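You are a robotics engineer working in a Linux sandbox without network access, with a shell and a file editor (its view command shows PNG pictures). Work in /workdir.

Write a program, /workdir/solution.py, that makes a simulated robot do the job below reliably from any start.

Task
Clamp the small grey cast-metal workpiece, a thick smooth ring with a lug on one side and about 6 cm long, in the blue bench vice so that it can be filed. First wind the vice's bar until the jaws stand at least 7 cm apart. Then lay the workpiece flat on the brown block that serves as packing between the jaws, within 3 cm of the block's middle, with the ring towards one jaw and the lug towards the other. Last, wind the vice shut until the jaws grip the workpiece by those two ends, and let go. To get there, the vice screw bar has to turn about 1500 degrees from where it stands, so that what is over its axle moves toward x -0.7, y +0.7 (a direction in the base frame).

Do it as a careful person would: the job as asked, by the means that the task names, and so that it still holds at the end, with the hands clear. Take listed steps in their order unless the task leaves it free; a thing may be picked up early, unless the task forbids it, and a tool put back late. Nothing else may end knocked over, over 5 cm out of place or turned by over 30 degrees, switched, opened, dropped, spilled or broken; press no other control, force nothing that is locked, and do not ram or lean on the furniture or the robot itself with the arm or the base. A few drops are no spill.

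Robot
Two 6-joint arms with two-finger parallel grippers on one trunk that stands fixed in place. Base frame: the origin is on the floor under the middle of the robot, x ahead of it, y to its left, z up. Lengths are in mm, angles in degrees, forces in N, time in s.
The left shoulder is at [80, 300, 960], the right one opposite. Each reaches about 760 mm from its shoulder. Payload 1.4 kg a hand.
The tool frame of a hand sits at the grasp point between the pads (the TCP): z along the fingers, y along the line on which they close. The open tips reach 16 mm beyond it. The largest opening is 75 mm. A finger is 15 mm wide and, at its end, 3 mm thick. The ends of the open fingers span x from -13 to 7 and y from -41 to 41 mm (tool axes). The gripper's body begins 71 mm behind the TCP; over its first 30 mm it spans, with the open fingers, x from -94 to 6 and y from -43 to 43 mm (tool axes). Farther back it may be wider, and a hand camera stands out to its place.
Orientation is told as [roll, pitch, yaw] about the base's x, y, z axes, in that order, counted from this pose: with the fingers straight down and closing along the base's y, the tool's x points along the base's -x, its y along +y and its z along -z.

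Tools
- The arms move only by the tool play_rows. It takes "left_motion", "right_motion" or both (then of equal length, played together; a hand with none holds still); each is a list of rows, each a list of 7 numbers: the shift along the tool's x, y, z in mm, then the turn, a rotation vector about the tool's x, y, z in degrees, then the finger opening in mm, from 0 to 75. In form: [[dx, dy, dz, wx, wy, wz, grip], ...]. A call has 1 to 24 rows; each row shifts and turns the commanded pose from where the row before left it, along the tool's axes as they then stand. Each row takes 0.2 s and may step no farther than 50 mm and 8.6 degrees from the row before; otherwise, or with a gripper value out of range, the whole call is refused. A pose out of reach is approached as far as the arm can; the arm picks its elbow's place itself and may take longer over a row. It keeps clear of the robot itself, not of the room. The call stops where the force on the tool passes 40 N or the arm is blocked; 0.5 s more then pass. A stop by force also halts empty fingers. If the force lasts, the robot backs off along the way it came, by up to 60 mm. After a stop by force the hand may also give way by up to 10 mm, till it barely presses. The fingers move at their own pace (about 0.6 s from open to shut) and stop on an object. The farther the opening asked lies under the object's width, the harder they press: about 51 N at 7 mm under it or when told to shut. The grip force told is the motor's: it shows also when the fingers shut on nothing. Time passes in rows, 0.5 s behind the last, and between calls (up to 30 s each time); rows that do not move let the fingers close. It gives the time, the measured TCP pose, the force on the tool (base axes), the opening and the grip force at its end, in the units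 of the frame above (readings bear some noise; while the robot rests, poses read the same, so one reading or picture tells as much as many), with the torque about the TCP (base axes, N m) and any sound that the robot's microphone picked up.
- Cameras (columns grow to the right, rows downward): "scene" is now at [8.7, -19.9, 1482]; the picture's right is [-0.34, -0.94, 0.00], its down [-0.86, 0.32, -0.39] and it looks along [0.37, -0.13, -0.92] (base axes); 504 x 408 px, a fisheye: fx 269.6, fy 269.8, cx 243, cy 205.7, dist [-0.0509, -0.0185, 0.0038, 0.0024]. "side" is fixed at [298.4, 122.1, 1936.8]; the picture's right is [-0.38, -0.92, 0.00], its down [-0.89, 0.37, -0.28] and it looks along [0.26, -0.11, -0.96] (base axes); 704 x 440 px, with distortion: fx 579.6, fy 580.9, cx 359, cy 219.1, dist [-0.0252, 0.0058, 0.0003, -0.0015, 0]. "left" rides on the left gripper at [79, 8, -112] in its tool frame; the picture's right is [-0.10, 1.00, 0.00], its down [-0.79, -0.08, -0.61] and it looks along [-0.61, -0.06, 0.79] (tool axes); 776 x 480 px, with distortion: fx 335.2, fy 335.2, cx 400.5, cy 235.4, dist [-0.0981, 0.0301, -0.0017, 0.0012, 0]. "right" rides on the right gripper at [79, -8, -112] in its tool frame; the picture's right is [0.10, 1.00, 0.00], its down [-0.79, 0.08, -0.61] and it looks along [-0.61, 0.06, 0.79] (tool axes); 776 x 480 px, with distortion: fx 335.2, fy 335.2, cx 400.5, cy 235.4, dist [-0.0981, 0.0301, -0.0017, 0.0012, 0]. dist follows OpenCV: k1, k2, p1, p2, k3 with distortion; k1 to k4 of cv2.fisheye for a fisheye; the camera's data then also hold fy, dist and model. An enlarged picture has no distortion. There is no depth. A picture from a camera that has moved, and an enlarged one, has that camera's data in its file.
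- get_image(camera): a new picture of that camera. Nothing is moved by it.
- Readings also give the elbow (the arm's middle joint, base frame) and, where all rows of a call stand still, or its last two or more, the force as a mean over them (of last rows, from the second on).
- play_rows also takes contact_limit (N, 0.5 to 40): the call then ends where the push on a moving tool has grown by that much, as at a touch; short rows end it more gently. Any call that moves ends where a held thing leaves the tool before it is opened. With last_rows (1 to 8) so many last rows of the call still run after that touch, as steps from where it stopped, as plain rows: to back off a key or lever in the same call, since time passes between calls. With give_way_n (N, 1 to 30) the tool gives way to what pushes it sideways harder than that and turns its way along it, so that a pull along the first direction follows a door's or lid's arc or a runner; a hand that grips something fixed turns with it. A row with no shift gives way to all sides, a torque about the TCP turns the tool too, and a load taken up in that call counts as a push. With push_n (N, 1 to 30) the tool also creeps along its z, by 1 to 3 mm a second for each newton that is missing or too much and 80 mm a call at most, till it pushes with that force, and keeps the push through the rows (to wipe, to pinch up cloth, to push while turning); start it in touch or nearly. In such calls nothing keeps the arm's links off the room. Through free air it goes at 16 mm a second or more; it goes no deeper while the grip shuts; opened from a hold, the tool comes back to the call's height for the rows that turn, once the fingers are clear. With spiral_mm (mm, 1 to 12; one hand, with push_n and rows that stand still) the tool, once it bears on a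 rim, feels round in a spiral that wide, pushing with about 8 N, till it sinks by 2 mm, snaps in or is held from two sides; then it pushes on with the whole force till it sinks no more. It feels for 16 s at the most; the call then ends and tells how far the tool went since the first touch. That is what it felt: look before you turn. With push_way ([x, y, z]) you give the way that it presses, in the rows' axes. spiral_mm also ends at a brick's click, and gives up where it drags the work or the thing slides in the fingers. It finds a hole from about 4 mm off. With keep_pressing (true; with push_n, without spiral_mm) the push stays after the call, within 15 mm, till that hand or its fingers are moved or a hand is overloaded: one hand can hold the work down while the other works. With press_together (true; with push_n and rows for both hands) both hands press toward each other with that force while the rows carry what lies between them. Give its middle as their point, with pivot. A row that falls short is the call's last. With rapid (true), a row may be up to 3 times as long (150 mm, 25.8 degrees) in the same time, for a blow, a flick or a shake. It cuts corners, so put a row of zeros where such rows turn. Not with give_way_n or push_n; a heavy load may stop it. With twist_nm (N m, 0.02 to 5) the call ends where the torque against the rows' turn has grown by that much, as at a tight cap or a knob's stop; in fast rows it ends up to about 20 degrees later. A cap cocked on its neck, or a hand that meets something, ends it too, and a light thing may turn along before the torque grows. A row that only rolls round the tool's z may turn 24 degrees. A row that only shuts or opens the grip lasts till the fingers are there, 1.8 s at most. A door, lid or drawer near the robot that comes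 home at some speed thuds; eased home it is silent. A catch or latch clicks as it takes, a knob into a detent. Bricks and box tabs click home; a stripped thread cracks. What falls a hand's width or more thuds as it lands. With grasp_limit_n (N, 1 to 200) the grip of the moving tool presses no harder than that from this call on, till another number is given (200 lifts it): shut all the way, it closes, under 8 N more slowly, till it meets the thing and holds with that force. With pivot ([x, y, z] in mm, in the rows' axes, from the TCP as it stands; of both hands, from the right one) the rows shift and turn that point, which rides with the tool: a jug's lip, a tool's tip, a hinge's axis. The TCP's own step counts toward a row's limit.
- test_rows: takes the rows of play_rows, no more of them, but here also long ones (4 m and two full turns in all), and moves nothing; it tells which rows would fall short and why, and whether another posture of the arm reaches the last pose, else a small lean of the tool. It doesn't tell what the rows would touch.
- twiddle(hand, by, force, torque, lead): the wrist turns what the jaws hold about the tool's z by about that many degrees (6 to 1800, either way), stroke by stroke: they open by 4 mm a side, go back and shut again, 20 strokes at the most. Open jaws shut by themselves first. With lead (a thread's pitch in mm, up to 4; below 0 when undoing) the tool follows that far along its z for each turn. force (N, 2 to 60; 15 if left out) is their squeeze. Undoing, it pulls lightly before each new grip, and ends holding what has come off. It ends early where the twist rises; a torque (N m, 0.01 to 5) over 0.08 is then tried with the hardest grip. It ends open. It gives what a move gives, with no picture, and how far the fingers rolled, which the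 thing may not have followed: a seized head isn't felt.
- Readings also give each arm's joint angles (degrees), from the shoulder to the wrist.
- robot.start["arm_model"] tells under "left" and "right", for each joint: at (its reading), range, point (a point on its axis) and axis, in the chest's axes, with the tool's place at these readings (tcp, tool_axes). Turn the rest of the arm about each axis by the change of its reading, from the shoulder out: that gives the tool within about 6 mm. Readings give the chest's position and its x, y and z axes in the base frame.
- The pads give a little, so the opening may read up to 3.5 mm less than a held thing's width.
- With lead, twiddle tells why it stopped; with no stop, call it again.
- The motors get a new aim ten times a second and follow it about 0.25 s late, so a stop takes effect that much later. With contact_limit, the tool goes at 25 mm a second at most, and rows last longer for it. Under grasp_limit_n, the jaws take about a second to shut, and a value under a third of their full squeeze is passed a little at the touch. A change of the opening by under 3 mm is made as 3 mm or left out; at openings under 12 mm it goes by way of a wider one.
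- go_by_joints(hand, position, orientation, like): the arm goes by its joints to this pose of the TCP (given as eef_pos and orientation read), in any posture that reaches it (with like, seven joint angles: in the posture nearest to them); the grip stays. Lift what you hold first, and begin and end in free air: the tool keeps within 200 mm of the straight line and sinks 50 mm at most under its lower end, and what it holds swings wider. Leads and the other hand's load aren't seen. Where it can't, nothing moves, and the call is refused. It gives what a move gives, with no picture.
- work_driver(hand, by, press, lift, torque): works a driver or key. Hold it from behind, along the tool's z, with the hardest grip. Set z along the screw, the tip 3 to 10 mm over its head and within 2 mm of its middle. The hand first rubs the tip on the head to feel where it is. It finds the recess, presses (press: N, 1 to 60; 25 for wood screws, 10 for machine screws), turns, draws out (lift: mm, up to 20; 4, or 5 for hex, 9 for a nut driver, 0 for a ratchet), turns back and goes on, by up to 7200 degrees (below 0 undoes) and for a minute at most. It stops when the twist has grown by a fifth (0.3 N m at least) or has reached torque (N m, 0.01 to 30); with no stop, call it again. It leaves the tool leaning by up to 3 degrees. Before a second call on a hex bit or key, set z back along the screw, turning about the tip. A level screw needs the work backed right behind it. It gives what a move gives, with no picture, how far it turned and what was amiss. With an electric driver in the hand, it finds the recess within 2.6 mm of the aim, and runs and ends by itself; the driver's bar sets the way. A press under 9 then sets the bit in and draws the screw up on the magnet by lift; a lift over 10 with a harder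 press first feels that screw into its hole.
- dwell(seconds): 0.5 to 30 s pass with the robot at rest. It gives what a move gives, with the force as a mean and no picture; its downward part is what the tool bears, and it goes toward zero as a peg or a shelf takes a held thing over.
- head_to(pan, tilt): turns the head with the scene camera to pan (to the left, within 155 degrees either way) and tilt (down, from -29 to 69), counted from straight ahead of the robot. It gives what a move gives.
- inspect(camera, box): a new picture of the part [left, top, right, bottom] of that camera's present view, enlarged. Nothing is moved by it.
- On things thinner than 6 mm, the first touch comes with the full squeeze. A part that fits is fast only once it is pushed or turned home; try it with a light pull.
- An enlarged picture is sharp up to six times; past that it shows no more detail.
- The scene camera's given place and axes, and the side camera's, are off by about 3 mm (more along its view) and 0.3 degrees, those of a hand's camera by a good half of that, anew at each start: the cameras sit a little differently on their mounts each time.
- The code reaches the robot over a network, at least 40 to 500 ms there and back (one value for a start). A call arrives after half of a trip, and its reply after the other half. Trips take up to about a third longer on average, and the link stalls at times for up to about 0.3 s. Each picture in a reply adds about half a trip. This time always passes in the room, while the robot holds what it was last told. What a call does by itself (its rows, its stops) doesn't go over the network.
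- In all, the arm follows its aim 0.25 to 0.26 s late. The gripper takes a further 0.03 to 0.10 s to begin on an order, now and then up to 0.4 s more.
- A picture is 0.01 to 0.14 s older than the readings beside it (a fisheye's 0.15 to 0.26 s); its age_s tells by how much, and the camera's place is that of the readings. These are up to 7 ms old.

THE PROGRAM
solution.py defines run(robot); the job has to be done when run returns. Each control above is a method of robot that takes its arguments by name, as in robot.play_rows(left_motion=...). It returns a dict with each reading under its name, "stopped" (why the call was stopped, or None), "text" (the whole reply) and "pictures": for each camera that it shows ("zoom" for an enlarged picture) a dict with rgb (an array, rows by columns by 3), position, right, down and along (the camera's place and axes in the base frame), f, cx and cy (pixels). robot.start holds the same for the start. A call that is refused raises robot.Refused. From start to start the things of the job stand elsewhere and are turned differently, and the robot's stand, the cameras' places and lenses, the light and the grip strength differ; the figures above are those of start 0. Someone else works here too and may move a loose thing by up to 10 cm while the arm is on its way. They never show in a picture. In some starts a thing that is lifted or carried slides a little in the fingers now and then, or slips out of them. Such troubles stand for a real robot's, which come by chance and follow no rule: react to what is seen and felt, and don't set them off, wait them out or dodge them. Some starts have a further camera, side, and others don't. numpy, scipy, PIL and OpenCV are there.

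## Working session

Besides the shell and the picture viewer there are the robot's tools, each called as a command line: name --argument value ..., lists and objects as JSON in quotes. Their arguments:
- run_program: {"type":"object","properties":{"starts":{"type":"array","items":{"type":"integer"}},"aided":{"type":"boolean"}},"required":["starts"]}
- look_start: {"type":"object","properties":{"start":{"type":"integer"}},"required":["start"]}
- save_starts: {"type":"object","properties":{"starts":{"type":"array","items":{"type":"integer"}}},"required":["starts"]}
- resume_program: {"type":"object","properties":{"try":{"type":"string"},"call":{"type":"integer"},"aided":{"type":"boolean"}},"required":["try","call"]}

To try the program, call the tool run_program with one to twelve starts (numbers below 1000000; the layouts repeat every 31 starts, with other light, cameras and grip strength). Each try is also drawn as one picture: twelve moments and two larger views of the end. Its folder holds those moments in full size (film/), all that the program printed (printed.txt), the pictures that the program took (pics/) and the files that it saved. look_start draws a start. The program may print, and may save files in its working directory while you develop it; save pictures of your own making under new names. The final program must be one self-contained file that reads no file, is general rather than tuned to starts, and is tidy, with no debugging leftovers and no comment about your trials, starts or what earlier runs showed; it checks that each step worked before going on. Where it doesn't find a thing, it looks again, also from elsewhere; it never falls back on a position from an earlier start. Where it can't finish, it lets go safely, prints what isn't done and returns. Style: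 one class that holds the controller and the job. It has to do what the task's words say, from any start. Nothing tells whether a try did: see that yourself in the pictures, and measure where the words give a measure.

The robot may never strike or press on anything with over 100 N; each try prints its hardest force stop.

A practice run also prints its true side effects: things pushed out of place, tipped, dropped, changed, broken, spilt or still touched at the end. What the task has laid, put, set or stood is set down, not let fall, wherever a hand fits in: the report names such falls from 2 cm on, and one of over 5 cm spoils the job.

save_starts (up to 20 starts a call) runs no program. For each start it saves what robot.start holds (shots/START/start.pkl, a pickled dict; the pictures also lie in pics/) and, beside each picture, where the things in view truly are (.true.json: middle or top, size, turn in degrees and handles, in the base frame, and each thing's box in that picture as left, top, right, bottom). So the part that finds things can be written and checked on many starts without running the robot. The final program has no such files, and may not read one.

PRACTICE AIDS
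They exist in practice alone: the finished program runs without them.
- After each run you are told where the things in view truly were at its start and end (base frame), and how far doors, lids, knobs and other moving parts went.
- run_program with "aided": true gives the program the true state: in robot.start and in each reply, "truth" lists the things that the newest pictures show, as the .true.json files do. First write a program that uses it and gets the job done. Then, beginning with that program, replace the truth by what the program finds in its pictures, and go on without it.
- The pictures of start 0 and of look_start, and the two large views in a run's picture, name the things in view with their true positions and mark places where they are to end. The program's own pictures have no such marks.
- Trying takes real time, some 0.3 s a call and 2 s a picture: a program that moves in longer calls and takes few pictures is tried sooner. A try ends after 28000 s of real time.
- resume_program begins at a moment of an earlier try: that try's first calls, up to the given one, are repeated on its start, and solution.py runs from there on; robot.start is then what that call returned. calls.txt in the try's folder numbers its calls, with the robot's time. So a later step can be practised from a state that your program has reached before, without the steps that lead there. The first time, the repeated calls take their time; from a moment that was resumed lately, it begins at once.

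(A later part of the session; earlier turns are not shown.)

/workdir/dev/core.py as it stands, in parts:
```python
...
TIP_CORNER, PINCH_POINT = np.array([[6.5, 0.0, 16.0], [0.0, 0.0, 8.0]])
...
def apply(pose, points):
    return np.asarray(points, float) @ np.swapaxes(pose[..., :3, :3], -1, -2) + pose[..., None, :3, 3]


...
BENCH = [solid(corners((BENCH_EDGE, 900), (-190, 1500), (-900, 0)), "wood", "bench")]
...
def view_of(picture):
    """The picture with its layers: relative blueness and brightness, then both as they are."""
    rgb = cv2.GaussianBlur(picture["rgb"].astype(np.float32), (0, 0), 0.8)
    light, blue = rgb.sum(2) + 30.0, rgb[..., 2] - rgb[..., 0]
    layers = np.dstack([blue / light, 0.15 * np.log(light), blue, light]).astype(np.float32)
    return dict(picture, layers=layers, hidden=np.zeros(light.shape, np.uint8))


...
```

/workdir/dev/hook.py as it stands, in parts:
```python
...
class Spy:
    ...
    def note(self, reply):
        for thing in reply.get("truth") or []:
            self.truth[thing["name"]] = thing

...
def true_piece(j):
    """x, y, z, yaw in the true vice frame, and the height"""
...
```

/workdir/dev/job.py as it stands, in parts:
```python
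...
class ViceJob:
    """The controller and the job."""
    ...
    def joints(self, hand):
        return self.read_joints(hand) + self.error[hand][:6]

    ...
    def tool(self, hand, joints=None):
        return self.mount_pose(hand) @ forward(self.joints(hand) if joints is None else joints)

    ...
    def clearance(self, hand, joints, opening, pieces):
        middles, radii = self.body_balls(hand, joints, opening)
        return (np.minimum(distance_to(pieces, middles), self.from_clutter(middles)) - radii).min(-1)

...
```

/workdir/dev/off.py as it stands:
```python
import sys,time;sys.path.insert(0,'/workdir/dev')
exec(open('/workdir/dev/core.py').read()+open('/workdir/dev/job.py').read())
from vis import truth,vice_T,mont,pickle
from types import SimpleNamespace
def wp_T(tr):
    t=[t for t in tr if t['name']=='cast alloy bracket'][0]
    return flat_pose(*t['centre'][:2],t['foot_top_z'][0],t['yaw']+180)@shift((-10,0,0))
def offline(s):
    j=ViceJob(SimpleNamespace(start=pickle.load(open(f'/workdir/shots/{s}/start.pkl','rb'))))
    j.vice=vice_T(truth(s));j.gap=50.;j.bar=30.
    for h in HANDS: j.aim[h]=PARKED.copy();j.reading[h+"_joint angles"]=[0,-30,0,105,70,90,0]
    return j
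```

View /workdir/v/a.png

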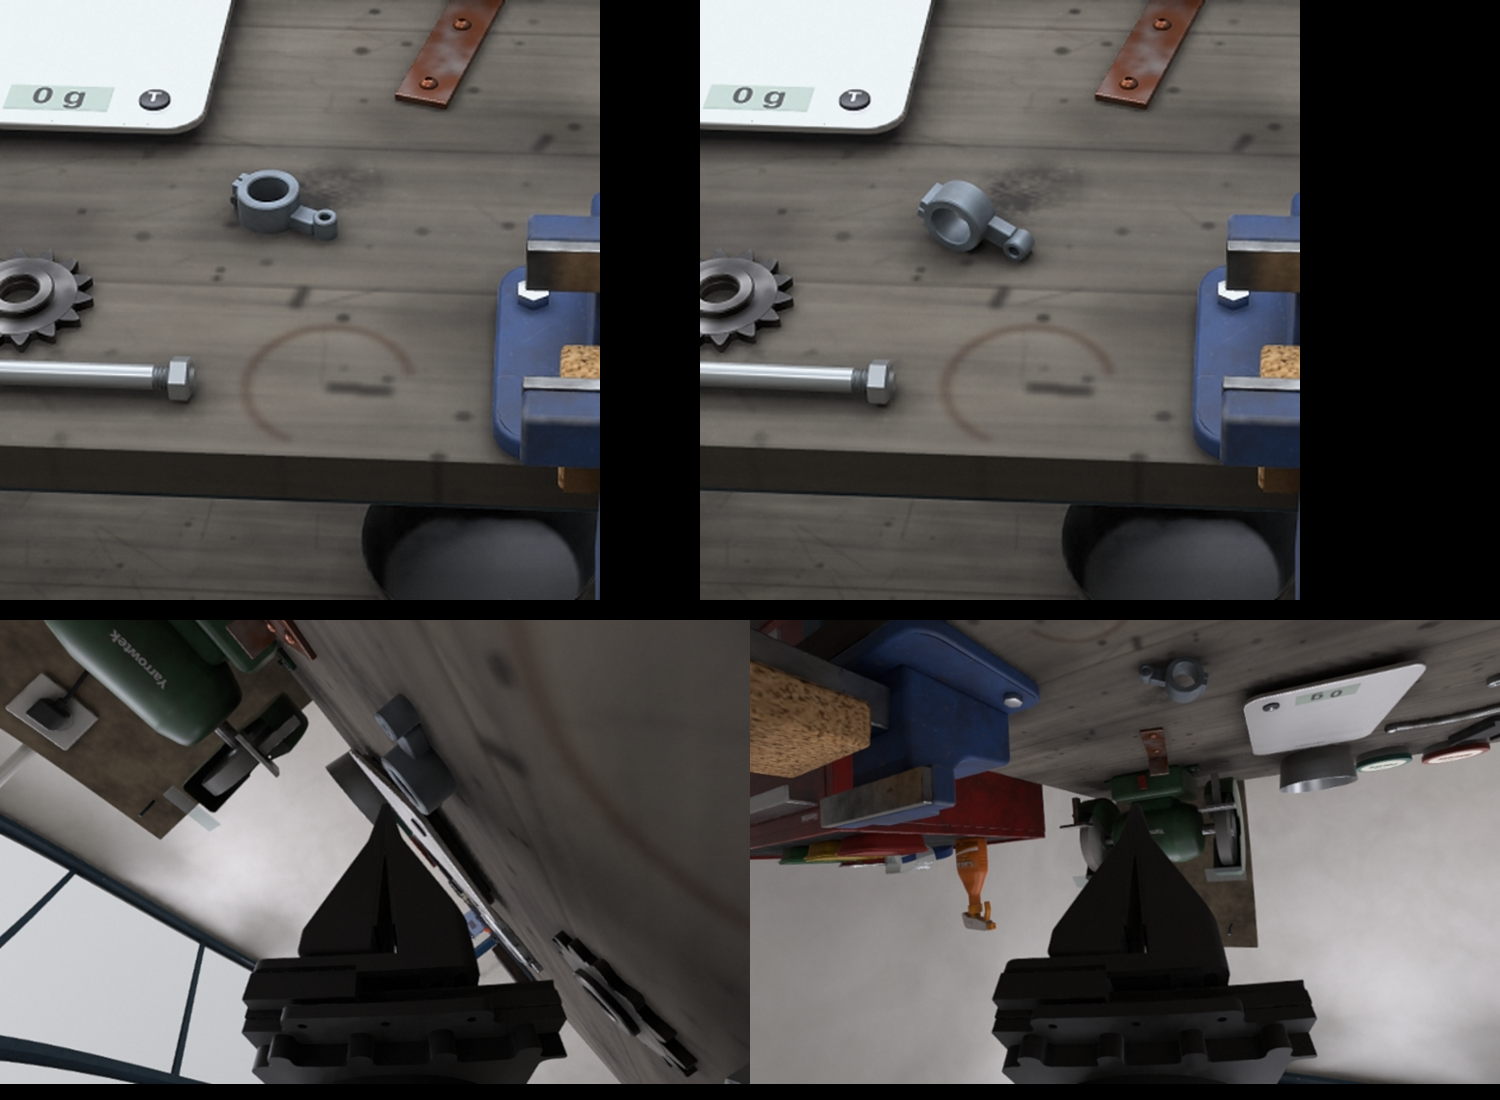

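```bash
cd /workdir; cat dev/hook.py; cat dev/full.py; for d in runs/01[5-9]_* runs/02*; do grep -B4 "drag:" $d/trace.txt 2>/dev/null | grep "drag:\|find_workpiece" | sed "s#^#${d#runs/} #" ; done | cut -c1-200
```

```text
# ---- development only
import pickle, time, traceback
np.set_printoptions(precision=1, suppress=True, linewidth=200)


class Spy:
    def __init__(self, robot):
        self.robot, self.start, self.Refused = robot, robot.start, robot.Refused
        self.log, self.truth, self.job, self.n = [], {}, None, 0
        self.note(robot.start)

    def note(self, reply):
        for thing in reply.get("truth") or []:
            self.truth[thing["name"]] = thing

    def __getattr__(self, name):
        def call(**kwargs):
            reply = getattr(self.robot, name)(**kwargs)
            self.n += 1
            self.note(reply)
            state = {k: pickle.loads(pickle.dumps(v)) for k, v in vars(self.job).items() if k not in ("robot", "scene", "reading", "stations", "taken_from", "clutter")} if self.job else {}
            if self.job:
                state["reading"] = {k: v for k, v in self.job.reading.items() if k != "pictures"}
            self.log.append(dict(n=self.n, name=name, kwargs=kwargs, reply=reply, state=state))
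            if reply.get("stopped"):
                print(f"  #{self.n} STOP", reply["stopped"])
            return reply
        return call

    def save(self):
        pickle.dump(self.log, open("log.pkl", "wb"))


def traced(name, show):
    plain = getattr(ViceJob, name)
    def method(self, *args, **kwargs):
        began = time.process_time()
        result = plain(self, *args, **kwargs)
        text = str(show(self, result, *args)).replace("np.float64", "").replace("array", "").replace("(", "").replace(")", "").replace("'", "")
        print(f"#{self.robot.n} t={self.reading.get('time_s', 0):.0f} {name}:", " ".join(text.split()))
        return result
    setattr(ViceJob, name, method)


def true_now(job):
    return [job.robot.truth.get(name, {}).get("now") for name in ("vice screw bar", "vice jaw")]


plain_fit_hand_camera = fit_hand_camera
def fit_hand_camera(view, camera, spread, pieces):
    result = plain_fit_hand_camera(view, camera, spread, pieces)
    tcp = np.array([[-8.0, 67.0, 137.0]])
    print("   hand fit: found %.2f" % result[2], "cam miss", six_of(inverse(camera) @ result[0]), "tcp miss", (apply(result[0], tcp) - apply(camera, tcp))[0],
          "sigma", np.sqrt(np.diag(np.linalg.inv(result[1] + 1e-6 * np.eye(6)))))
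    return result


traced("find_vice", lambda j, r: (six_of(j.vice), round(j.gap, 1), j.bar))
traced("measure_vice", lambda j, r: (round(j.gap, 1), j.bar, true_now(j)))
traced("sight_vice", lambda j, r, hand, *a: (hand, j.error[hand]))
traced("plan_crank", lambda j, r: (r[0], r[1][:, 2].round(2) * 10, r[1][:, 0].round(2) * 10))


def crank_line(j, r, by, twist):
    hand = j.crank[0]
    spot = apply(j.tool(hand), [CRANK_POINT])[0] - hub_at(j.gap)
    return "by %.0f ff %.2f felt %.2f finger %.0f bar %.0f gap %.1f R %.0f x %.1f" % (by, twist, r, j.finger, j.bar, j.gap, np.hypot(*spot[1:]), spot[0]), true_now(j), j.push(hand)


traced("push_bar", crank_line)


def true_vice(j):
    b = j.robot.truth["vice screw bar"]
    a = -np.array(b["axis"])
    return flat_pose(*(np.array(b["pivot"]) + (58 + b["now"] / 60) * a)[:2], 868, heading(a))


def true_piece(j):
    """x, y, z, yaw in the true vice frame, and the height"""
    t = j.robot.truth.get("cast alloy bracket")
    if t is None or "vice screw bar" not in j.robot.truth:
        return None
    pose = inverse(true_vice(j)) @ flat_pose(*t["centre"][:2], t["foot_top_z"][0], t["yaw"] + 180) @ shift((-10, 0, 0))
    return np.array([*pose[:3, 3], heading(pose[:3, 0]), t["foot_top_z"][1] - t["foot_top_z"][0], t["tilt"]])


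def four(pose):
    return np.array([*pose[:3, 3], heading(pose[:3, 0]), np.degrees(np.arccos(np.clip(pose[2, 2], -1, 1)))])


def station_text(st):
    return "%s %s az%.0f t%.0f l%.0f" % (st.hand[0], st.place, wrap(st.azimuth), st.tilt, st.lift)


traced("find_workpiece", lambda j, r: (four(j.piece), "true", true_piece(j)))
traced("sight_workpiece", lambda j, r, hand: (four(r), "true", true_piece(j), j.error[hand]))
traced("approach", lambda j, r, hand, pose, *a: (difference(j.tool(hand), pose), "push", j.push(hand), "true", true_piece(j)))
traced("plan_move", lambda j, r: (np.round(r[3]), station_text(r[0]), station_text(r[1]), r[2]))
traced("pick_up", lambda j, r, st: (j.reading[st.hand + "_finger_gap"], four(j.tool(st.hand) @ j.held[st.hand]), "true", true_piece(j)))
traced("put_down", lambda j, r, st, yaw: (four(j.piece), "true", true_piece(j)))


plain_track = track_workpiece
def track_workpiece(view, camera, pose, *args):
    seen = plain_track(view, camera, pose, *args)
    print("   track: ring %.2f lug %.2f" % (seen.ring, seen.lug), difference(seen.pose, pose))
    return seen
traced("drag", lambda j, r, hand, pose, slope, way: (hand, round(slope), way[-1], four(j.piece), "true", true_piece(j)))


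def run(robot):
    import io, contextlib
    spy = Spy(robot)
    j = spy.job = ViceJob(spy)
    text = io.StringIO()
    with contextlib.redirect_stdout(text):
        try:
            j.run()
        except Exception:
            traceback.print_exc(file=text)
    open("trace.txt", "w").write(text.getvalue())
    print("\n".join(line[:150] for line in text.getvalue().split("\n") if not line.startswith(("#", "  ")))[-700:])
    for e in spy.log:
        e["state"].pop("stations", None)
    spy.save()
018_start17 #59 t=116 drag: left, [-25.8, 179.3, 0. ], [166. , 306. , -0. , 128.2, 0. ], true, [189.3, 127.9, 0. , 128. , 18. , 0. ]
018_start17 #78 t=157 drag: left, [-63.3, 118.9, -0. ], [128. , 246. , 0. , 128.4, 0. ], true, [117.4, 241.2, 0. , 130. , 18. , 0. ]
018_start17 #92 t=184 drag: left, [-18.1, 34.7, -0. ], [102. , 276. , 0. , 129.9, 0. ], true, [ 99.1, 266.7, 0. , 130. , 18. , 0. ]
018_start17 #106 t=212 drag: left, [-1.6, 36.8, 0. ], [100. , 304. , -0. , 129.6, 0. ], true, [ 96.1, 293.5, 0. , 129. , 18. , 0. ]
018_start17 #123 t=241 drag: left, [17.6, 26.5, -0. ], [116. , 320. , 0. , 128.7, 0. ], true, [108. , 308.2, 0. , 128. , 18. , 0. ]
018_start17 #137 t=268 drag: left, [-28.6, -43.2, -0. ], [ 82. , 266. , 0. , 128.7, 0. ], true, [ 82.5, 272.9, 0. , 97. , 18. , 0. ]
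018_start17 #152 t=296 drag: left, [15.8, 30.8, -0. ], [100. , 304. , 0. , 97.2, 0. ], true, [ 93.7, 295.5, 0. , 96. , 18. , 0. ]
018_start17 #169 t=326 drag: left, [20.3, 24.4, -0. ], [116. , 320. , 0. , 96.2, 0. ], true, [106.1, 308.2, 0. , 94. , 18. , 0. ]
018_start17 #185 t=356 drag: left, [-26.4, -43.1, -0. ], [ 82. , 266. , 0. , 94.9, 0. ], true, [ 79. , 273.7, 0. , 81. , 18. , 0. ]
018_start17 #200 t=384 drag: left, [18.6, 31.3, -0. ], [100. , 306. , 0. , 82.3, 0. ], true, [ 93.2, 296.3, 0. , 81. , 18. , 0. ]
018_start17 #214 t=410 drag: left, [20.2, 25.3, -0. ], [116. , 322. , 0. , 81.5, 0. ], true, [109.1, 312.6, 0. , 79. , 18. , 0. ]
018_start17 #228 t=438 drag: left, [-29.5, -49.2, -0. ], [ 82. , 264. , 0. , 80.3, 0. ], true, [ 86.5, 273.6, 0. , 83. , 18. , 0. ]
018_start17 #244 t=466 drag: left, [11.5, 31.5, -0. ], [100. , 306. , 0. , 84.3, 0. ], true, [ 94.1, 297. , 0. , 82. , 18. , 0. ]
018_start17 #258 t=493 drag: left, [19.4, 22.6, -0. ], [116. , 320. , 0. , 83.1, 0. ], true, [107.2, 310.5, 0. , 80. , 18. , 0. ]
018_start17 #272 t=520 drag: left, [-27.6, -46.5, -0. ], [ 82. , 264. , 0. , 81.2, 0. ], true, [ 86.5, 275. , 0. , 83. , 18. , 0. ]
018_start17 #289 t=551 drag: left, [11.8, 26.4, -0. ], [100. , 302. , 0. , 83.8, 0. ], true, [ 93.2, 292.1, 0. , 81. , 18. , 0. ]
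018_start17 #303 t=578 drag: left, [20.3, 29. , -0. ], [116. , 322. , 0. , 82.1, 0. ], true, [110.2, 311.9, 0. , 81. , 18. , 0. ]
018_start17 #319 t=607 drag: left, [-30. , -48.2, -0. ], [ 82. , 264. , 0. , 81.7, 0. ], true, [ 80.4, 270.7, 0. , 68. , 18. , 0. ]
018_start17 #335 t=636 drag: left, [17.6, 34.5, -0. ], [100. , 306. , 0. , 69.5, 0. ], true, [ 92.3, 297. , 0. , 67. , 18. , 0. ]
018_start17 #349 t=663 drag: left, [21.7, 24.6, -0. ], [116. , 322. , 0. , 68.2, 0. ], true, [108.4, 313.3, 0. , 66. , 18. , 0. ]
018_start17 #365 t=693 drag: left, [-28.5, -49.1, -0. ], [ 82. , 264. , 0. , 66.8, 0. ], true, [ 83.5, 272.7, 0. , 61. , 18. , 0. ]
018_start17 #379 t=720 drag: left, [14.5, 33.1, -0. ], [100. , 306. , 0. , 61.8, 0. ], true, [ 93.1, 295.5, 0. , 59. , 18. , 0. ]
018_start21 #84 t=130 drag: left, [-150. , -16.4, -0. ], [ 22. , 204. , 0. , -101.8, 0. ], true, [ 21.5, 207.7, 0. , -103. , 18. , 0. ]
018_start23 #60 t=92 drag: left, [-76.3, 95.5, -0. ], [ 22. , 198. , 0. , 25.1, 0. ], true, [ 16. , 187.3, 0. , 22. , 18. , 0. ]
018_start4 #75 t=112 drag: left, [-194.8, -15.5, -0. ], [ 22. , 148. , 0. , -133.1, 0. ], true, [ 28.8, 151.5, 0. , -131. , 18. , 0. ]
018_start5 #67 t=114 drag: left, [-138.1, -55.2, -0. ], [ 38. , 154. , 0. , -118.2, 0. ], true, [ 43.7, 166. , 0. , -116. , 18. , 0. ]
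018_start5 #82 t=143 drag: left, [-19.3, 33.5, 0. ], [ 26., 200., -0., -116., 0.], true, [ 23. , 185.8, 0. , -118. , 18. , 0. ]
019_start16 #56 t=103 drag: left, 32, [-80.2, -67. , -0. ], [ 38. , 166. , 0. , 92.3, 0. ], true, [117.8, 232. , 0. , 94. , 18. , 0. ]
019_start16 #73 t=135 drag: left, 30, [-82. , -66.7, -0. ], [ 38. , 166. , 0. , 95.5, 0. ], true, [119., 234., 0., 95., 18., 0.]
019_start16 #88 t=165 drag: left, 30, [-82.7, -68.3, -0. ], [ 38. , 166. , 0. , 95.8, 0. ], true, [119., 235., 0., 95., 18., 0.]
019_start16 #103 t=195 drag: left, 30, [-83.2, -69. , -0. ], [ 38. , 166. , 0. , 96.3, 0. ], true, [120.2, 234.1, 0. , 96. , 18. , 0. ]
019_start16 #119 t=225 drag: left, 30, [-83.8, -68.9, -0. ], [ 38. , 166. , 0. , 97.7, 0. ], true, [120.2, 234.1, 0. , 96. , 18. , 0. ]
019_start16 #134 t=255 drag: left, 30, [-83.8, -68.9, -0. ], [ 38. , 166. , 0. , 97.6, 0. ], true, [120.2, 234.1, 0. , 96. , 18. , 0. ]
019_start16 #149 t=285 drag: left, 30, [-83.8, -68.9, -0. ], [ 38. , 166. , 0. , 97.5, 0. ], true, [120.2, 234.1, 0. , 96. , 18. , 0. ]
019_start16 #165 t=316 drag: left, 30, [-83.8, -68.9, -0. ], [ 38. , 166. , 0. , 97.4, 0. ], true, [120.2, 234.1, 0. , 96. , 18. , 0. ]
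019_start16 #180 t=346 drag: left, 30, [-83.8, -68.9, -0. ], [ 38. , 166. , 0. , 97.6, 0. ], true, [120.5, 235.1, 0. , 98. , 18. , 0. ]
019_start16 #196 t=378 drag: left, 30, [-84.5, -69.5, -0. ], [ 38. , 166. , 0. , 98.9, 0. ], true, [120.5, 235.1, 0. , 98. , 18. , 0. ]
019_start16 #212 t=409 drag: left, 30, [-84.5, -69.5, -0. ], [ 38. , 166. , 0. , 98.8, 0. ], true, [120.5, 235.1, 0. , 98. , 18. , 0. ]
019_start16 #229 t=442 drag: left, 30, [-84.5, -69.5, -0. ], [ 38. , 166. , 0. , 98.8, 0. ], true, [120.5, 235.1, 0. , 98. , 18. , 0. ]
019_start16 #244 t=472 drag: left, 30, [-84.5, -69.5, -0. ], [ 38. , 166. , 0. , 99.2, 0. ], true, [120.5, 235.1, 0. , 98. , 18. , 0. ]
019_start16 #259 t=501 drag: left, 30, [-84.5, -69.5, -0. ], [ 38. , 166. , 0. , 98.9, 0. ], true, [120.5, 235.1, 0. , 98. , 18. , 0. ]
019_start16 #274 t=531 drag: left, 30, [-84.5, -69.4, -0. ], [ 38. , 166. , 0. , 98.9, 0. ], true, [120.5, 235.1, 0. , 98. , 18. , 0. ]
019_start16 #289 t=560 drag: left, 30, [-84.5, -69.5, -0. ], [ 38. , 166. , 0. , 99.3, 0. ], true, [120.5, 235.1, 0. , 98. , 18. , 0. ]
019_start16 #304 t=590 drag: left, 30, [-84.5, -69.5, -0. ], [ 38., 166., 0., 99., 0.], true, [120.5, 235.1, 0. , 98. , 18. , 0. ]
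019_start16 #319 t=619 drag: left, 30, [-84.5, -69.5, -0. ], [ 38., 166., 0., 99., 0.], true, [120.5, 235.1, 0. , 98. , 18. , 0. ]
019_start16 #335 t=650 drag: left, 30, [-84.4, -69.5, -0. ], [ 38., 166., 0., 99., 0.], true, [120.5, 235.1, 0. , 98. , 18. , 0. ]
019_start16 #350 t=679 drag: left, 30, [-84.5, -69.4, -0. ], [ 38. , 166. , 0. , 99.2, 0. ], true, [120.5, 235.1, 0. , 98. , 18. , 0. ]
019_start16 #365 t=709 drag: left, 30, [-84.5, -69.4, -0. ], [ 38., 166., 0., 99., 0.], true, [120.5, 235.1, 0. , 98. , 18. , 0. ]
019_start16 #380 t=739 drag: left, 30, [-84.5, -69.5, -0. ], [ 38. , 166. , 0. , 98.9, 0. ], true, [120.5, 235.1, 0. , 98. , 18. , 0. ]
019_start17 #63 t=121 drag: left, 28, [-25.7, 179.3, 0. ], [166. , 306. , -0. , 128.2, 0. ], true, [161.3, 302.1, 0. , 130. , 18. , 0. ]
019_start20 #56 t=99 drag: right, 36, [-18.1, 75.6, -0. ], [ 22., 206., 0., -116., 0.], true, [ 32.8, 186.9, 0. , -117. , 18. , 0. ]
019_start25 #66 t=99 drag: left, 34, [-68.4, -9.9, -0. ], [ 74. , 208. , 0. , -24.8, 0. ], true, [ 76.1, 211.1, 0. , -24. , 18. , 0. ]
021_start16 #63 t=113 drag: left, 32, [-80.5, -67. , -0. ], [ 38. , 166. , 0. , 92.5, 0. ], true, [121.3, 237. , 0. , 91. , 18. , 0. ]
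021_start16 #81 t=149 drag: left, 32, [-85.2, -71.8, -0. ], [ 38. , 166. , 0. , 91.7, 0. ], true, [ 41.1, 196.2, 0. , 78. , 18. , 0. ]
021_start20 #61 t=111 drag: right, 40, [-18.1, 75.6, -0. ], [ 22. , 206. , 0. , -115.9, 0. ], true, [ 33.5, 188. , 0. , -116. , 18. , 0. ]
022_start109 #66 t=117 drag: left, 32, [-79.9, -66.7, -0. ], [ 38. , 166. , 0. , 92.3, 0. ], true, [ 39.8, 182. , 0. , 93. , 18. , 0. ]
022_start110 #80 t=126 drag: left, 24, [-96.4, 122.8, -0. ], [ 96. , 250. , 0. , 128.7, 0. ], true, [108.3, 229. , 0. , 128. , 18. , 0. ]
022_start113 #59 t=112 drag: right, 40, [-18. , 75.8, -0. ], [ 22. , 206. , 0. , -115.8, 0. ], true, [ 35.6, 187. , 0. , -116. , 18. , 0. ]
022_start114 #63 t=109 drag: left, 34, [-112.2, -22.5, -0. ], [ 60. , 198. , 0. , -101.8, 0. ], true, [ 61.9, 205.8, 0. , -100. , 18. , 0. ]
022_start116 #68 t=104 drag: left, 42, [-60.6, 81.5, -0. ], [ 38. , 184. , 0. , 24.9, 0. ], true, [ 37. , 172.1, 0. , 23. , 18. , 0. ]
022_start118 #68 t=106 drag: left, 34, [-84.3, -19.8, -0. ], [ 58. , 198. , 0. , -24.5, 0. ], true, [ 63.1, 202.9, 0. , -23. , 18. , 0. ]
022_start16 #66 t=117 drag: left, 32, [-80.2, -67.1, -0. ], [ 38. , 166. , 0. , 92.5, 0. ], true, [ 39.7, 183. , 0. , 93. , 18. , 0. ]
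022_start97 #98 t=152 drag: left, 2, [-167. , 10.2, -0. ], [ 50. , 174. , 0. , -133.4, 0. ], true, [ 58. , 171.4, 0. , -132. , 18. , 0. ]
022_start98 #104 t=142 drag: left, 0, [-20.1, -1.3, -0. ], [ 156.3, 207.9, 0. , -118.1, 0. ], true, [ 169.5, 210.1, 0. , -115. , 18. , 0. ]
022_start98 #120 t=174 drag: left, 4, [-33.7, -5.6, -0. ], [ 137.8, 205. , 0. , -115.3, 0. ], true, [ 147. , 213.3, -12. , -112. , 51. , 90. ]
```

```bash
cd /workdir; cat dev/t_drag.py; cat dev/t_tip.py
```

```text
from t_plan import *
np.set_printoptions(precision=1,suppress=True,linewidth=200)
for s in [int(a) for a in sys.argv[1:]] or (4,5,17,21,23):
    j=prepared(s)
    for k in range(3):
        r=j.plan_move();print(s,j.piece[:3,3],'cost',r[3])
        if np.isfinite(r[3]): break
        t=time.time();hand,pose,slope,way=j.plan_drag(r[4])
        print('   ',hand,'az %.0f tilt %.0f'%(heading(pose[:3,2]),np.degrees(np.arccos(-pose[2,2]))),'x',pose[:3,0],'way',way[-1],'%.0f'%heading(-way[-1]),j.solve(hand,pose),j.clearance(hand,j.solve(hand,pose),0,j.fixtures()),'%.1fs'%(time.time()-t))
        j.piece=shift(way[-1])@j.piece
from off import *
np.set_printoptions(precision=1,suppress=True,linewidth=200)
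L=pickle.load(open(f'../runs/{sys.argv[1]}/log.pkl','rb'));lo,hi=int(sys.argv[2]),int(sys.argv[3]);h=sys.argv[4] if len(sys.argv)>4 else 'left'
j=offline(1)
for e,nx in zip(L,L[1:]):
    if lo<=e['n']<=hi and e['name']=='play_rows':
        vars(j).update(nx['state']);j.reading=e['reply']
        T=j.tool(h);A=j.tool(h,j.aim[h]+j.error[h][:6])
        print(e['n'],'tip',apply(T,[TIP_CORNER])[0],'aim',apply(A,[TIP_CORNER])[0],'piece',j.piece[:3,3],'z',T[:3,2]*100,'x',T[:3,0]*100)
```

```bash
cd /workdir; ls -t dev | head -60; cat dev/build.sh; cat dev/off.py; cat dev/t_plan.py; grep -l "resume\|pickle.load" dev/exp*.py
```

```text
off.py
job.py
held.pkl
mk_held.py
t_crank2.py
core.py
t_tip.py
t_probe2.py
probe.pkl
t_probe.py
exp8.py
t_txt.py
t_set.py
t_one.py
set.pkl
t_drag.py
hook.py
sight.pkl
t_err.py
mk_sight.py
t_17.py
t_meas.py
t_stand.py
t_hook.py
t_ear.py
mk_set.py
t_yaw.py
exp7.py
t_reach.py
t_plan.py
t_geo.py
ed.py
t_blk.py
full.py
t_gap.py
t_over.py
exp6.py
t_hand.py
exp5.py
t_fr3.py
t_fr2.py
t_fr.py
exp4.py
t_log.py
exp3.py
t_top.py
exp2.py
t_lay.py
t_crank.py
exp1.py
t_k.py
build.sh
t6.py
t5.py
t4.py
ba.pkl
ba.py
vis.py
t3.py
t2.py
#!/bin/bash
# build.sh            -> final file;  build.sh dev/expX.py -> with hook and that experiment's run()
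cd /workdir
if [ -z "$1" ]; then cat dev/core.py dev/job.py > solution.py; else cat dev/core.py dev/job.py dev/hook.py "$1" > solution.py; fi
python3 -c "import ast;ast.parse(open('/workdir/solution.py').read())" && wc -l solution.py
import sys,time;sys.path.insert(0,'/workdir/dev')
exec(open('/workdir/dev/core.py').read()+open('/workdir/dev/job.py').read())
from vis import truth,vice_T,mont,pickle
from types import SimpleNamespace
def wp_T(tr):
    t=[t for t in tr if t['name']=='cast alloy bracket'][0]
    return flat_pose(*t['centre'][:2],t['foot_top_z'][0],t['yaw']+180)@shift((-10,0,0))
def offline(s):
    j=ViceJob(SimpleNamespace(start=pickle.load(open(f'/workdir/shots/{s}/start.pkl','rb'))))
    j.vice=vice_T(truth(s));j.gap=50.;j.bar=30.
    for h in HANDS: j.aim[h]=PARKED.copy();j.reading[h+"_joint angles"]=[0,-30,0,105,70,90,0]
    return j
from off import *
np.set_printoptions(precision=0,suppress=True,linewidth=200)
L=pickle.load(open('/workdir/runs/008_start4/log.pkl','rb'));e=L[-1]
ref=offline(4);vars(ref).update({k:v for k,v in e['state'].items() if k in('vice','scene_to_vice','gap','bar')})
v=view_of(e['reply']['pictures']['zoom'])
def prepared(s,gap=77.):
    j=offline(s);j.wish=dict(j.aim);j.gap=gap;j.bar=90.
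    j.look_at=lambda *a:(dict(v,hidden=v['hidden'].copy()),ref.scene_to_vice@camera_pose(v))
    j.piece=inverse(ref.vice)@wp_T(truth(4));j.survey_bench()
    j.piece=inverse(j.vice)@wp_T(truth(s));j.piece[2,3]=0
    return j
def show(st): return '%s %s az%.0f t%.0f l%.0f'%(st.hand[0],st.place,wrap(st.azimuth),st.tilt,st.lift)
if __name__=='__main__':
  for s in [int(a) for a in sys.argv[1:]] or range(31):
    j=prepared(s);t=time.time();out=[]
    print(s,'yaw %.0f'%heading(j.piece[:3,0]),end=' ')
    for k in range(5):
        pick,put,yaw,cost,st=j.plan_move()
        if k==0: print('best stage',j.stages[st.argmin()],st.min().round(),'%.1fs'%(time.time()-t))
        if not np.isfinite(cost):
            print('    none')
            if k: break
            j.piece=flat_pose(*j.stages[st.argmin()],heading(j.piece[:3,0]));continue
        print('    %.0f:'%cost,show(pick),'->',show(put),'yaw',yaw)
        j.piece=flat_pose(*put.place,yaw)
        if put.place[2] and yaw%180==0: break
```

```bash
cd /workdir; cat dev/exp8.py | head -40; python - <<'E'
import pickle,numpy as np
np.set_printoptions(precision=1,suppress=True,linewidth=200)
L=pickle.load(open('runs/022_start98/log.pkl','rb'))
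for e in L:
    if e['n'] in (115,116,117,118): print(e['n'],e['name'],len(e['kwargs'].get('left_motion',[])),e['reply']['left_ft_force'],e['reply']['left_joint angles'],e['state']['aim']['left'])
print(L[116]['state'].keys())
E
```

```text
def run(robot):
    j = ViceJob(robot)
    j.fold_arms()
    hand = "left"
    rng = np.random.default_rng(1)
    out = []
    # a central posture in free air
    mid = np.array([-35.0, 10.0, 110.0, -20.0, -20.0, 40.0])
    j.move(hand, mid)
    while len(out) < 110:
        rotation = hand_turn(rng.uniform(-35, 35), rng.uniform(60, 105), rng.uniform(-90, 90))
        end = np.array([rng.uniform(260, 330), rng.uniform(-200, 330), rng.uniform(830, 930)])
        way = unit(np.array([-1.0, 0.0, -rng.uniform(0, 1.5)]))
        poses = np.array([frame(rotation, end - way * back) for back in np.linspace(170, 0, 18)])
        joints = j.solve(hand, poses)
        ok = np.cumprod(joint_room(joints) > 2) > 0
        if ok.sum() < 12:
            continue
        joints = np.vstack([np.linspace(j.aim[hand], joints[0], 7), joints[1:][ok[1:]]])
        poses = forward(joints)
        rows = [[*step.tolist(), 0.0] for step in six_of(inverse(poses[:-1]) @ poses[1:])]
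        try:
            text = robot.test_rows(left_motion=rows)["text"]
        except robot.Refused as refusal:
            text = "refused " + str(refusal)
        out.append((joints, text))
    pickle.dump(out, open("probe.pkl", "wb"))
    for _, text in out[:4]:
        print(text[:300])Traceback (most recent call last):
  File "<stdin>", line 5, in <module>
KeyError: 'left_ft_force'
```

```bash
cd /workdir; cat > dev/resume.py <<'E'


def restored(robot, folder, n):
    log = pickle.load(open(f"/workdir/runs/{folder}/log.pkl", "rb"))
    first = pickle.load(open(f"/workdir/shots/0/start.pkl", "rb"))
    spy = Spy(robot)
    spy.start = first
    j = ViceJob(spy)
    vars(j).update(log[n]["state"])
    for e in log[:n]:
        spy.note(e["reply"])
        if e["name"] == "get_image" and e["kwargs"]["camera"] == "scene":
            j.scene = view_of(e["reply"]["pictures"]["scene"])
    j.reading = [e["reply"] for e in log[:n] if "left_joint angles" in e["reply"]][-1]
    spy.job, spy.n = j, n
    return j


def report(j, hand, tag):
    j.robot.get_image(camera=hand)
    T = j.tool(hand)
    print(tag, "tip", apply(T, [TIP_CORNER])[0], "aim z %.0f" % apply(j.tool(hand, j.aim[hand] + j.error[hand][:6]), [TIP_CORNER])[0][2],
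          "true", true_piece(j), "room %.1f" % j.clearance(hand, j.joints(hand), 0.0, BENCH))
E
cat > dev/exp9.py <<'E'

def run(robot):
    j = restored(robot, "022_start98", 116)
    hand = "left"
    old = pickle.load(open("/workdir/runs/022_start98/log.pkl", "rb"))
    for n in (117, 118):
        rows = old[n - 1]["kwargs"]["left_motion"]
        for k in range(0, len(rows), 2):
            j.reading = j.robot.play_rows(left_motion=rows[k:k + 2])
            report(j, hand, (n, k))
E
cat dev/resume.py dev/exp9.py > /tmp/e.py; dev/build.sh /tmp/e.py
```

```text
1669 solution.py
```

resume_program --try "022_start98" --call 116 --aided true

```text
start 98: the program ran to its end; ended at 181 s after 22 calls; force stops 0; side effects: wheel axle/cap is still touched; picture: runs/023_start98/film.png
truly, at the start (base frame, mm): vice screw bar middle [525.0, -70.0, 914.0], turned to 3000.0 degrees (shut 0.0, open 200.0); cast alloy bracket middle [818.0, 130.0, 877.0], turned 62.0 degrees; sanding block middle [622.0, -70.0, 945.0], turned -90.0 degrees; front wheel axle middle [680.0, 259.0, 878.0], turned 0.0 degrees; vice jaw middle [600.0, -70.0, 938.0], slid to 50.0 (shut 0.0, open 80.0); axle nut middle [680.0, 167.0, 878.0], turned 0.0 degrees; greasy drive sprocket middle [740.0, 260.0, 873.0], turned -90.0 degrees
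truly, at the end (base frame, mm): vice screw bar middle [500.0, -70.0, 914.0], turned to 4484.4 degrees (shut 0.0, open 200.0); cast alloy bracket middle [795.0, 138.0, 882.0], turned 51.0 degrees; sanding block middle [597.0, -70.0, 945.0], turned -90.0 degrees; axle nut middle [678.0, 167.0, 878.0], turned 0.0 degrees; greasy drive sprocket middle [740.0, 260.0, 873.0], turned -90.0 degrees; kitchen scale tare button middle [894.0, 215.0, 887.0], slid to -0.0 (shut 0.0, open 2.0); front wheel axle middle [679.0, 259.0, 878.0], turned 0.0 degrees; kitchen scale middle [980.0, 270.0, 877.0], turned -90.0 degrees; rusty exhaust hanger middle [980.0, 50.0, 885.0], turned -15.0 degrees; vice jaw middle [575.0, -70.0, 938.0], slid to 74.7 (shut 0.0, open 80.0); bench grinder switch middle [1095.0, -20.0, 896.0], turned to -7.0 degrees (shut -7.0, open 7.0); round engine cover middle [972.0, 514.0, 877.0], turned -70.0 degrees; bench grinder wheels middle [1170.0, -20.0, 993.0], turned to 0.0 degrees (shut 0.0, open 180.0)
truly, parts that move: vice screw bar turns from 0 (shut) to 200 (open) degrees: 3000 at the start, 3000 to 4484.4 on the way, 4484.4 at the end; vice jaw slides from 0 (shut) to 80 (open) mm: 50 at the start, 50 to 74.7 on the way, 74.7 at the end; kitchen scale tare button slides from 0 (shut) to 2 (open) mm: -0 at the start, -0 to -0 on the way, -0 at the end; bench grinder switch turns from -7 (shut) to 7 (open) degrees: -7 at the start, -7 to -7 on the way, -7 at the end; bench grinder wheels turns from 0 (shut) to 180 (open) degrees: 0 at the start, 0 to 0 on the way, 0 at the end
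(117, 0) tip [169.6 209.9  15.6] aim z 22 true [ 169.5  210.1    0.  -115.    18.     0. ] room 6.4
(117, 2) tip [170.  210.1  14.7] aim z 22 true [ 170.5  210.1    0.  -115.    18.     0. ] room 5.0
(117, 4) tip [169.4 210.3  14.3] aim z 22 true [ 171.5  210.1    0.  -115.    18.     0. ] room 4.8
(117, 6) tip [171.1 209.6  14. ] aim z 22 true [ 173.5  209.1    0.  -115.    18.     0. ] room 3.2
(117, 8) tip [170.6 210.   13.6] aim z 22 true [ 173.5  209.1    0.  -115.    18.     0. ] room 2.9
(117, 10) tip [171.9 211.1  12.6] aim z 22 true [ 175.5  209.1    0.  -115.    18.     0. ] room 0.8
(117, 12) tip [170.6 209.7  12.8] aim z 22 true [ 174.5  209.1    0.  -115.    18.     0. ] room 2.2
(117, 14) tip [170.6 209.7  12.8] aim z 22 true [ 174.5  209.1    0.  -115.    18.     0. ] room 2.2
(118, 0) tip [160.  210.1   7. ] aim z 22 true [ 171.3  210.1   -2.  -114.    30.    17. ] room -2.7
(118, 2) tip [147.5 214.7   7.2] aim z 22 true [ 152.6  215.8  -12.  -129.    51.    90. ] room -1.4
(118, 4) tip [140.3 217.4   6.1] aim z 22 true [ 152.6  215.8  -12.  -129.    51.    90. ] room -2.2
```

```bash
cd /workdir; grep -v "push_bar\|sight_vice\|hand fit" runs/022_start97/trace.txt | sed -n 4,16p | cut -c1-200; cd dev; export OMP_NUM_THREADS=1; python t_tip.py 022_start97 86 99 left;  grep -v "push_bar\|sight_vice\|hand fit" ../runs/018_start5/trace.txt | sed -n 4,14p | cut -c1-200; python t_tip.py 018_start5 58 68 left; python t_tip.py 018_start4 66 76 left
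```

```text
#83 t=119 measure_vice: 77.4, 72.0, [4482.8, 74.7]
#84 t=119 find_workpiece: [ 217. , 163.8, 0. , -133.4, 0. ], true, [ 214. , 163.4, 0. , -132. , 18. , 0. ]
#85 t=119 plan_move: inf, l [217. 163.8 0. ] az-133 t10 l4, l [-48.7 0. 92. ] az0 t10 l4, 0.0
   track: ring 0.99 lug 0.50 [-3.7 -6.   0.7  0.5 -0.3 -1. ]
#88 t=130 sight_workpiece: [ 215.3, 163.1, 0.3, -133.6, 0. ], true, [ 214. , 163.4, 0. , -132. , 18. , 0. ], [-0.4, -0.3, 0.4, -0.3, -0.3, 3.3, -4.6, 0.1, 4.1]
#91 t=135 approach: [-0.3, -1. , 1.3, 0.1, 0. , -0.2], push, [ 1.6, -0.2, -1.1], true, [ 214. , 163.4, 0. , -132. , 18. , 0. ]
   track: ring 0.99 lug 0.54 [-0.2 -2.4  0.9  0.6 -0.2 -0.7]
#92 t=135 sight_workpiece: [ 216.8, 163.2, 0. , -133.8, 0. ], true, [ 214. , 163.4, 0. , -132. , 18. , 0. ], [-0.3, -0.3, 0.4, -0.3, -0.5, 3. , -4.7, 0.3, 4.1]
#98 t=152 drag: left, 2, [-167. , 10.2, -0. ], [ 50. , 174. , 0. , -133.4, 0. ], true, [ 58. , 171.4, 0. , -132. , 18. , 0. ]
#100 t=156 find_workpiece: [ 59.4, 170.9, 0. , -133.1, 0. ], true, [ 58. , 171.4, 0. , -132. , 18. , 0. ]
#101 t=156 plan_move: 28.0, l [ 59.4 170.9 0. ] az17 t50 l4, l [-28.7 0. 92. ] az-30 t50 l9, 180.0
   track: ring 0.98 lug 0.69 [ 0.4 -0.4 -1.6  0.  -0.1  0.4]
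#103 t=164 sight_workpiece: [ 60. , 170.6, -1.1, -132.7, 0. ], true, [ 58. , 171.4, 0. , -132. , 18. , 0. ], [-0.2, -0.2, 0.6, -1.2, -0.4, 2.2, -6.5, -0.3, 2.6]
86 tip [-324.2  371.7  198.1] aim [-324.8  369.6  201.5] piece [217.  163.8   0. ] z [ 57.    0.9 -82.2] x [-82.2  -0.1 -57. ]
87 tip [151.3 201.2  59.7] aim [153.  196.6  60.6] piece [217.  163.8   0. ] z [ 83.7 -41.9 -35.2] x [44.5 89.5 -0.6]
89 tip [181.3 185.4  59.3] aim [182.5 182.1  53.7] piece [217.  163.8   0. ] z [ 84.7 -42.6 -31.8] x [45.  89.3  0.3]
90 tip [201.5 175.3  49.6] aim [200.9 170.7  42.8] piece [217.  163.8   0. ] z [ 84.7 -42.7 -31.7] x [45.2 89.2  0.5]
91 tip [215.  162.5  46. ] aim [214.  159.2  37.9] piece [217.  163.8   0. ] z [ 84.5 -43.3 -31.4] x [45.8 88.9  0.7]
93 tip [213.8 163.7  21.8] aim [212.  160.3  13.8] piece [217.  163.8   0. ] z [ 83.9 -42.7 -33.7] x [45.4 89.1  0.4]
94 tip [214.2 162.2  18.8] aim [197.9 164.2 -42.3] piece [217.  163.8   0. ] z [ 83.9 -42.8 -33.5] x [45.5 89.   0.3]
95 tip [ 60.4 171.8  18.5] aim [ 39.2 174.6 -30. ] piece [217.  163.8   0. ] z [ 84.2 -42.6 -33. ] x [45.5 89.1  1. ]
96 tip [ 54.4 172.5  18.5] aim [ 32.4 175.1 -29.5] piece [217.  163.8   0. ] z [ 84.2 -42.6 -33. ] x [45.4 89.1  0.9]
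97 tip [ 53.3 172.8  19.8] aim [ 47.5 169.8  12.8] piece [217.  163.8   0. ] z [ 84.7 -42.4 -32.1] x [45.1 89.2  1. ]
98 tip [ 52.8 173.8  52.3] aim [ 56.8 171.5  69.3] piece [ 50. 174.   0.] z [ 86.  -43.  -27.4] x [45.  89.3  1.2]
99 tip [-324.   368.6  198. ] aim [-325.3  370.9  201.5] piece [ 50. 174.   0.] z [ 57.8  -0.1 -81.6] x [-81.6   0.4 -57.8]
#54 t=87 measure_vice: 76.3, 73.5, [4483.1, 74.7]
#55 t=87 find_workpiece: [ 176.1, 209.2, 0. , -118.2, 0. ], true, [ 174. , 208.8, 0. , -118. , 18. , 0. ]
#56 t=87 plan_move: inf, l [176.1 209.2 0. ] az-118 t10 l4, l [-48.1 0. 92. ] az0 t10 l4, 0.0
   track: ring 1.00 lug 0.81 [-5.6  2.7  1.4  0.4 -0.1 -0.1]
#59 t=95 sight_workpiece: [ 172.8, 209. , 0.6, -118.3, 0. ], true, [ 174. , 208.8, 0. , -118. , 18. , 0. ], [-0.2, 0. , 0.4, 1.1, -0. , -0.6, 4. , 1.3, 5.4]
#62 t=100 approach: [ 0.7, 0. , 1.3, -0.1, -0. , -0.2], push, [ 2.1, -0.5, -1.4], true, [ 174. , 208.8, 0. , -118. , 18. , 0. ]
#67 t=114 drag: left, [-138.1, -55.2, -0. ], [ 38. , 154. , 0. , -118.2, 0. ], true, [ 43.7, 166. , 0. , -116. , 18. , 0. ]
#70 t=120 find_workpiece: [ 45.3, 166.5, -0. , -116. , 0. ], true, [ 43.7, 166. , 0. , -116. , 18. , 0. ]
#71 t=120 plan_move: inf, l [ 45.3 166.5 -0. ] az-116 t10 l4, l [-48.1 0. 92. ] az0 t10 l4, 0.0
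   track: ring 0.99 lug 0.80 [-1.4  1.9  0.3 -0.1 -0.  -0.3]
#74 t=128 sight_workpiece: [ 43.9, 168.2, 0.3, -116.3, 0. ], true, [ 43.7, 166. , 0. , -116. , 18. , 0. ], [ 0. , 0.1, 0.4, 0.6, -0.5, -0.8, 2.6, 1.9, 3.9]
58 tip [101.2 204.4  60.4] aim [104.3 203.2  60.7] piece [176.1 209.2   0. ] z [ 94.6   6.3 -31.9] x [ -2.  -96.8 -25. ]
60 tip [135.7 200.2  54.9] aim [137.4 203.2  49. ] piece [176.1 209.2   0. ] z [ 95.5   6.8 -28.9] x [ -0.3 -97.1 -24. ]
61 tip [155.6 206.3  42.7] aim [156.6 209.3  35.4] piece [176.1 209.2   0. ] z [ 95.4   7.1 -29.2] x [ -0.2 -97.  -24.1]
62 tip [172.7 207.8  36.6] aim [173.  210.8  27.9] piece [176.1 209.2   0. ] z [ 95.4   6.5 -29.2] x [ -0.7 -97.  -24.1]
63 tip [172.2 208.3  24.7] aim [171.8 211.1  14. ] piece [176.1 209.2   0. ] z [ 94.9   6.8 -30.9] x [ -1.  -96.9 -24.5]
64 tip [172.1 208.3  17.5] aim [154.  215.  -47.9] piece [176.1 209.2   0. ] z [ 94.6   6.3 -31.8] x [ -1.8 -96.9 -24.6]
65 tip [ 40.4 162.1  17. ] aim [ 15.5 162.5 -36.6] piece [176.1 209.2   0. ] z [ 94.8   8.5 -30.6] x [  0.8 -97.  -24.5]
66 tip [ 39.5 159.6  19.6] aim [ 33.6 155.9  14. ] piece [176.1 209.2   0. ] z [ 95.1   7.9 -29.8] x [  0.6 -97.1 -23.9]
67 tip [ 41.1 157.1  54. ] aim [ 43.2 158.1  69.1] piece [ 38. 154.   0.] z [ 96.4   7.5 -25.6] x [  1.6 -97.5 -22.2]
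68 tip [-14.6 152.   94.4] aim [-16.7 152.7  99.4] piece [ 38. 154.   0.] z [ 96.3   7.4 -26.1] x [  1.2 -97.3 -23. ]
66 tip [176.8 158.9  59.6] aim [178.2 160.5  51.2] piece [216.8 163.5   0. ] z [ 95.9   0.7 -28.4] x [ -6.3 -96.9 -23.8]
67 tip [200.1 164.8  38.7] aim [199.8 165.   32.8] piece [216.8 163.5   0. ] z [ 95.4   0.9 -29.9] x [ -6.6 -96.8 -24.1]
68 tip [216.5 161.6  37.3] aim [215.7 163.2  28.2] piece [216.8 163.5   0. ] z [ 95.7   1.  -28.9] x [ -6.2 -96.9 -24. ]
69 tip [214.3 163.7  20.4] aim [215.7 164.4  25.1] piece [216.8 163.5   0. ] z [ 95.1   0.8 -30.9] x [ -7.3 -96.5 -25. ]
70 tip [215.5 163.7  20.5] aim [214.4 164.8  11.2] piece [216.8 163.5   0. ] z [ 95.1   1.  -31. ] x [ -7.2 -96.5 -25.1]
71 tip [215.9 164.   15.9] aim [197.2 169.7 -51.3] piece [216.8 163.5   0. ] z [ 95.2   0.6 -30.8] x [ -7.5 -96.5 -25. ]
72 tip [ 61.7 155.   16.8] aim [ 36.  159.  -37.8] piece [216.8 163.5   0. ] z [ 95.5   1.4 -29.6] x [ -6.1 -96.8 -24.3]
73 tip [ 27.3 152.1  16.5] aim [  2.1 156.7 -35.2] piece [216.8 163.5   0. ] z [ 95.4   2.  -29.8] x [ -5.6 -96.8 -24.5]
74 tip [ 25.2 151.1  18.4] aim [ 19.8 149.2  11.3] piece [216.8 163.5   0. ] z [ 95.7   1.7 -29.1] x [ -5.6 -96.8 -24.3]
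75 tip [ 27.7 149.8  57. ] aim [ 29.1 149.3  67.9] piece [ 22. 148.   0.] z [ 97.1   1.4 -23.7] x [ -3.9 -97.5 -21.9]
76 tip [-320.5  370.7  202.6] aim [-322.2  373.   204.7] piece [ 22. 148.   0.] z [ 57.    1.1 -82.2] x [-82.2  -0.7 -57. ]
```

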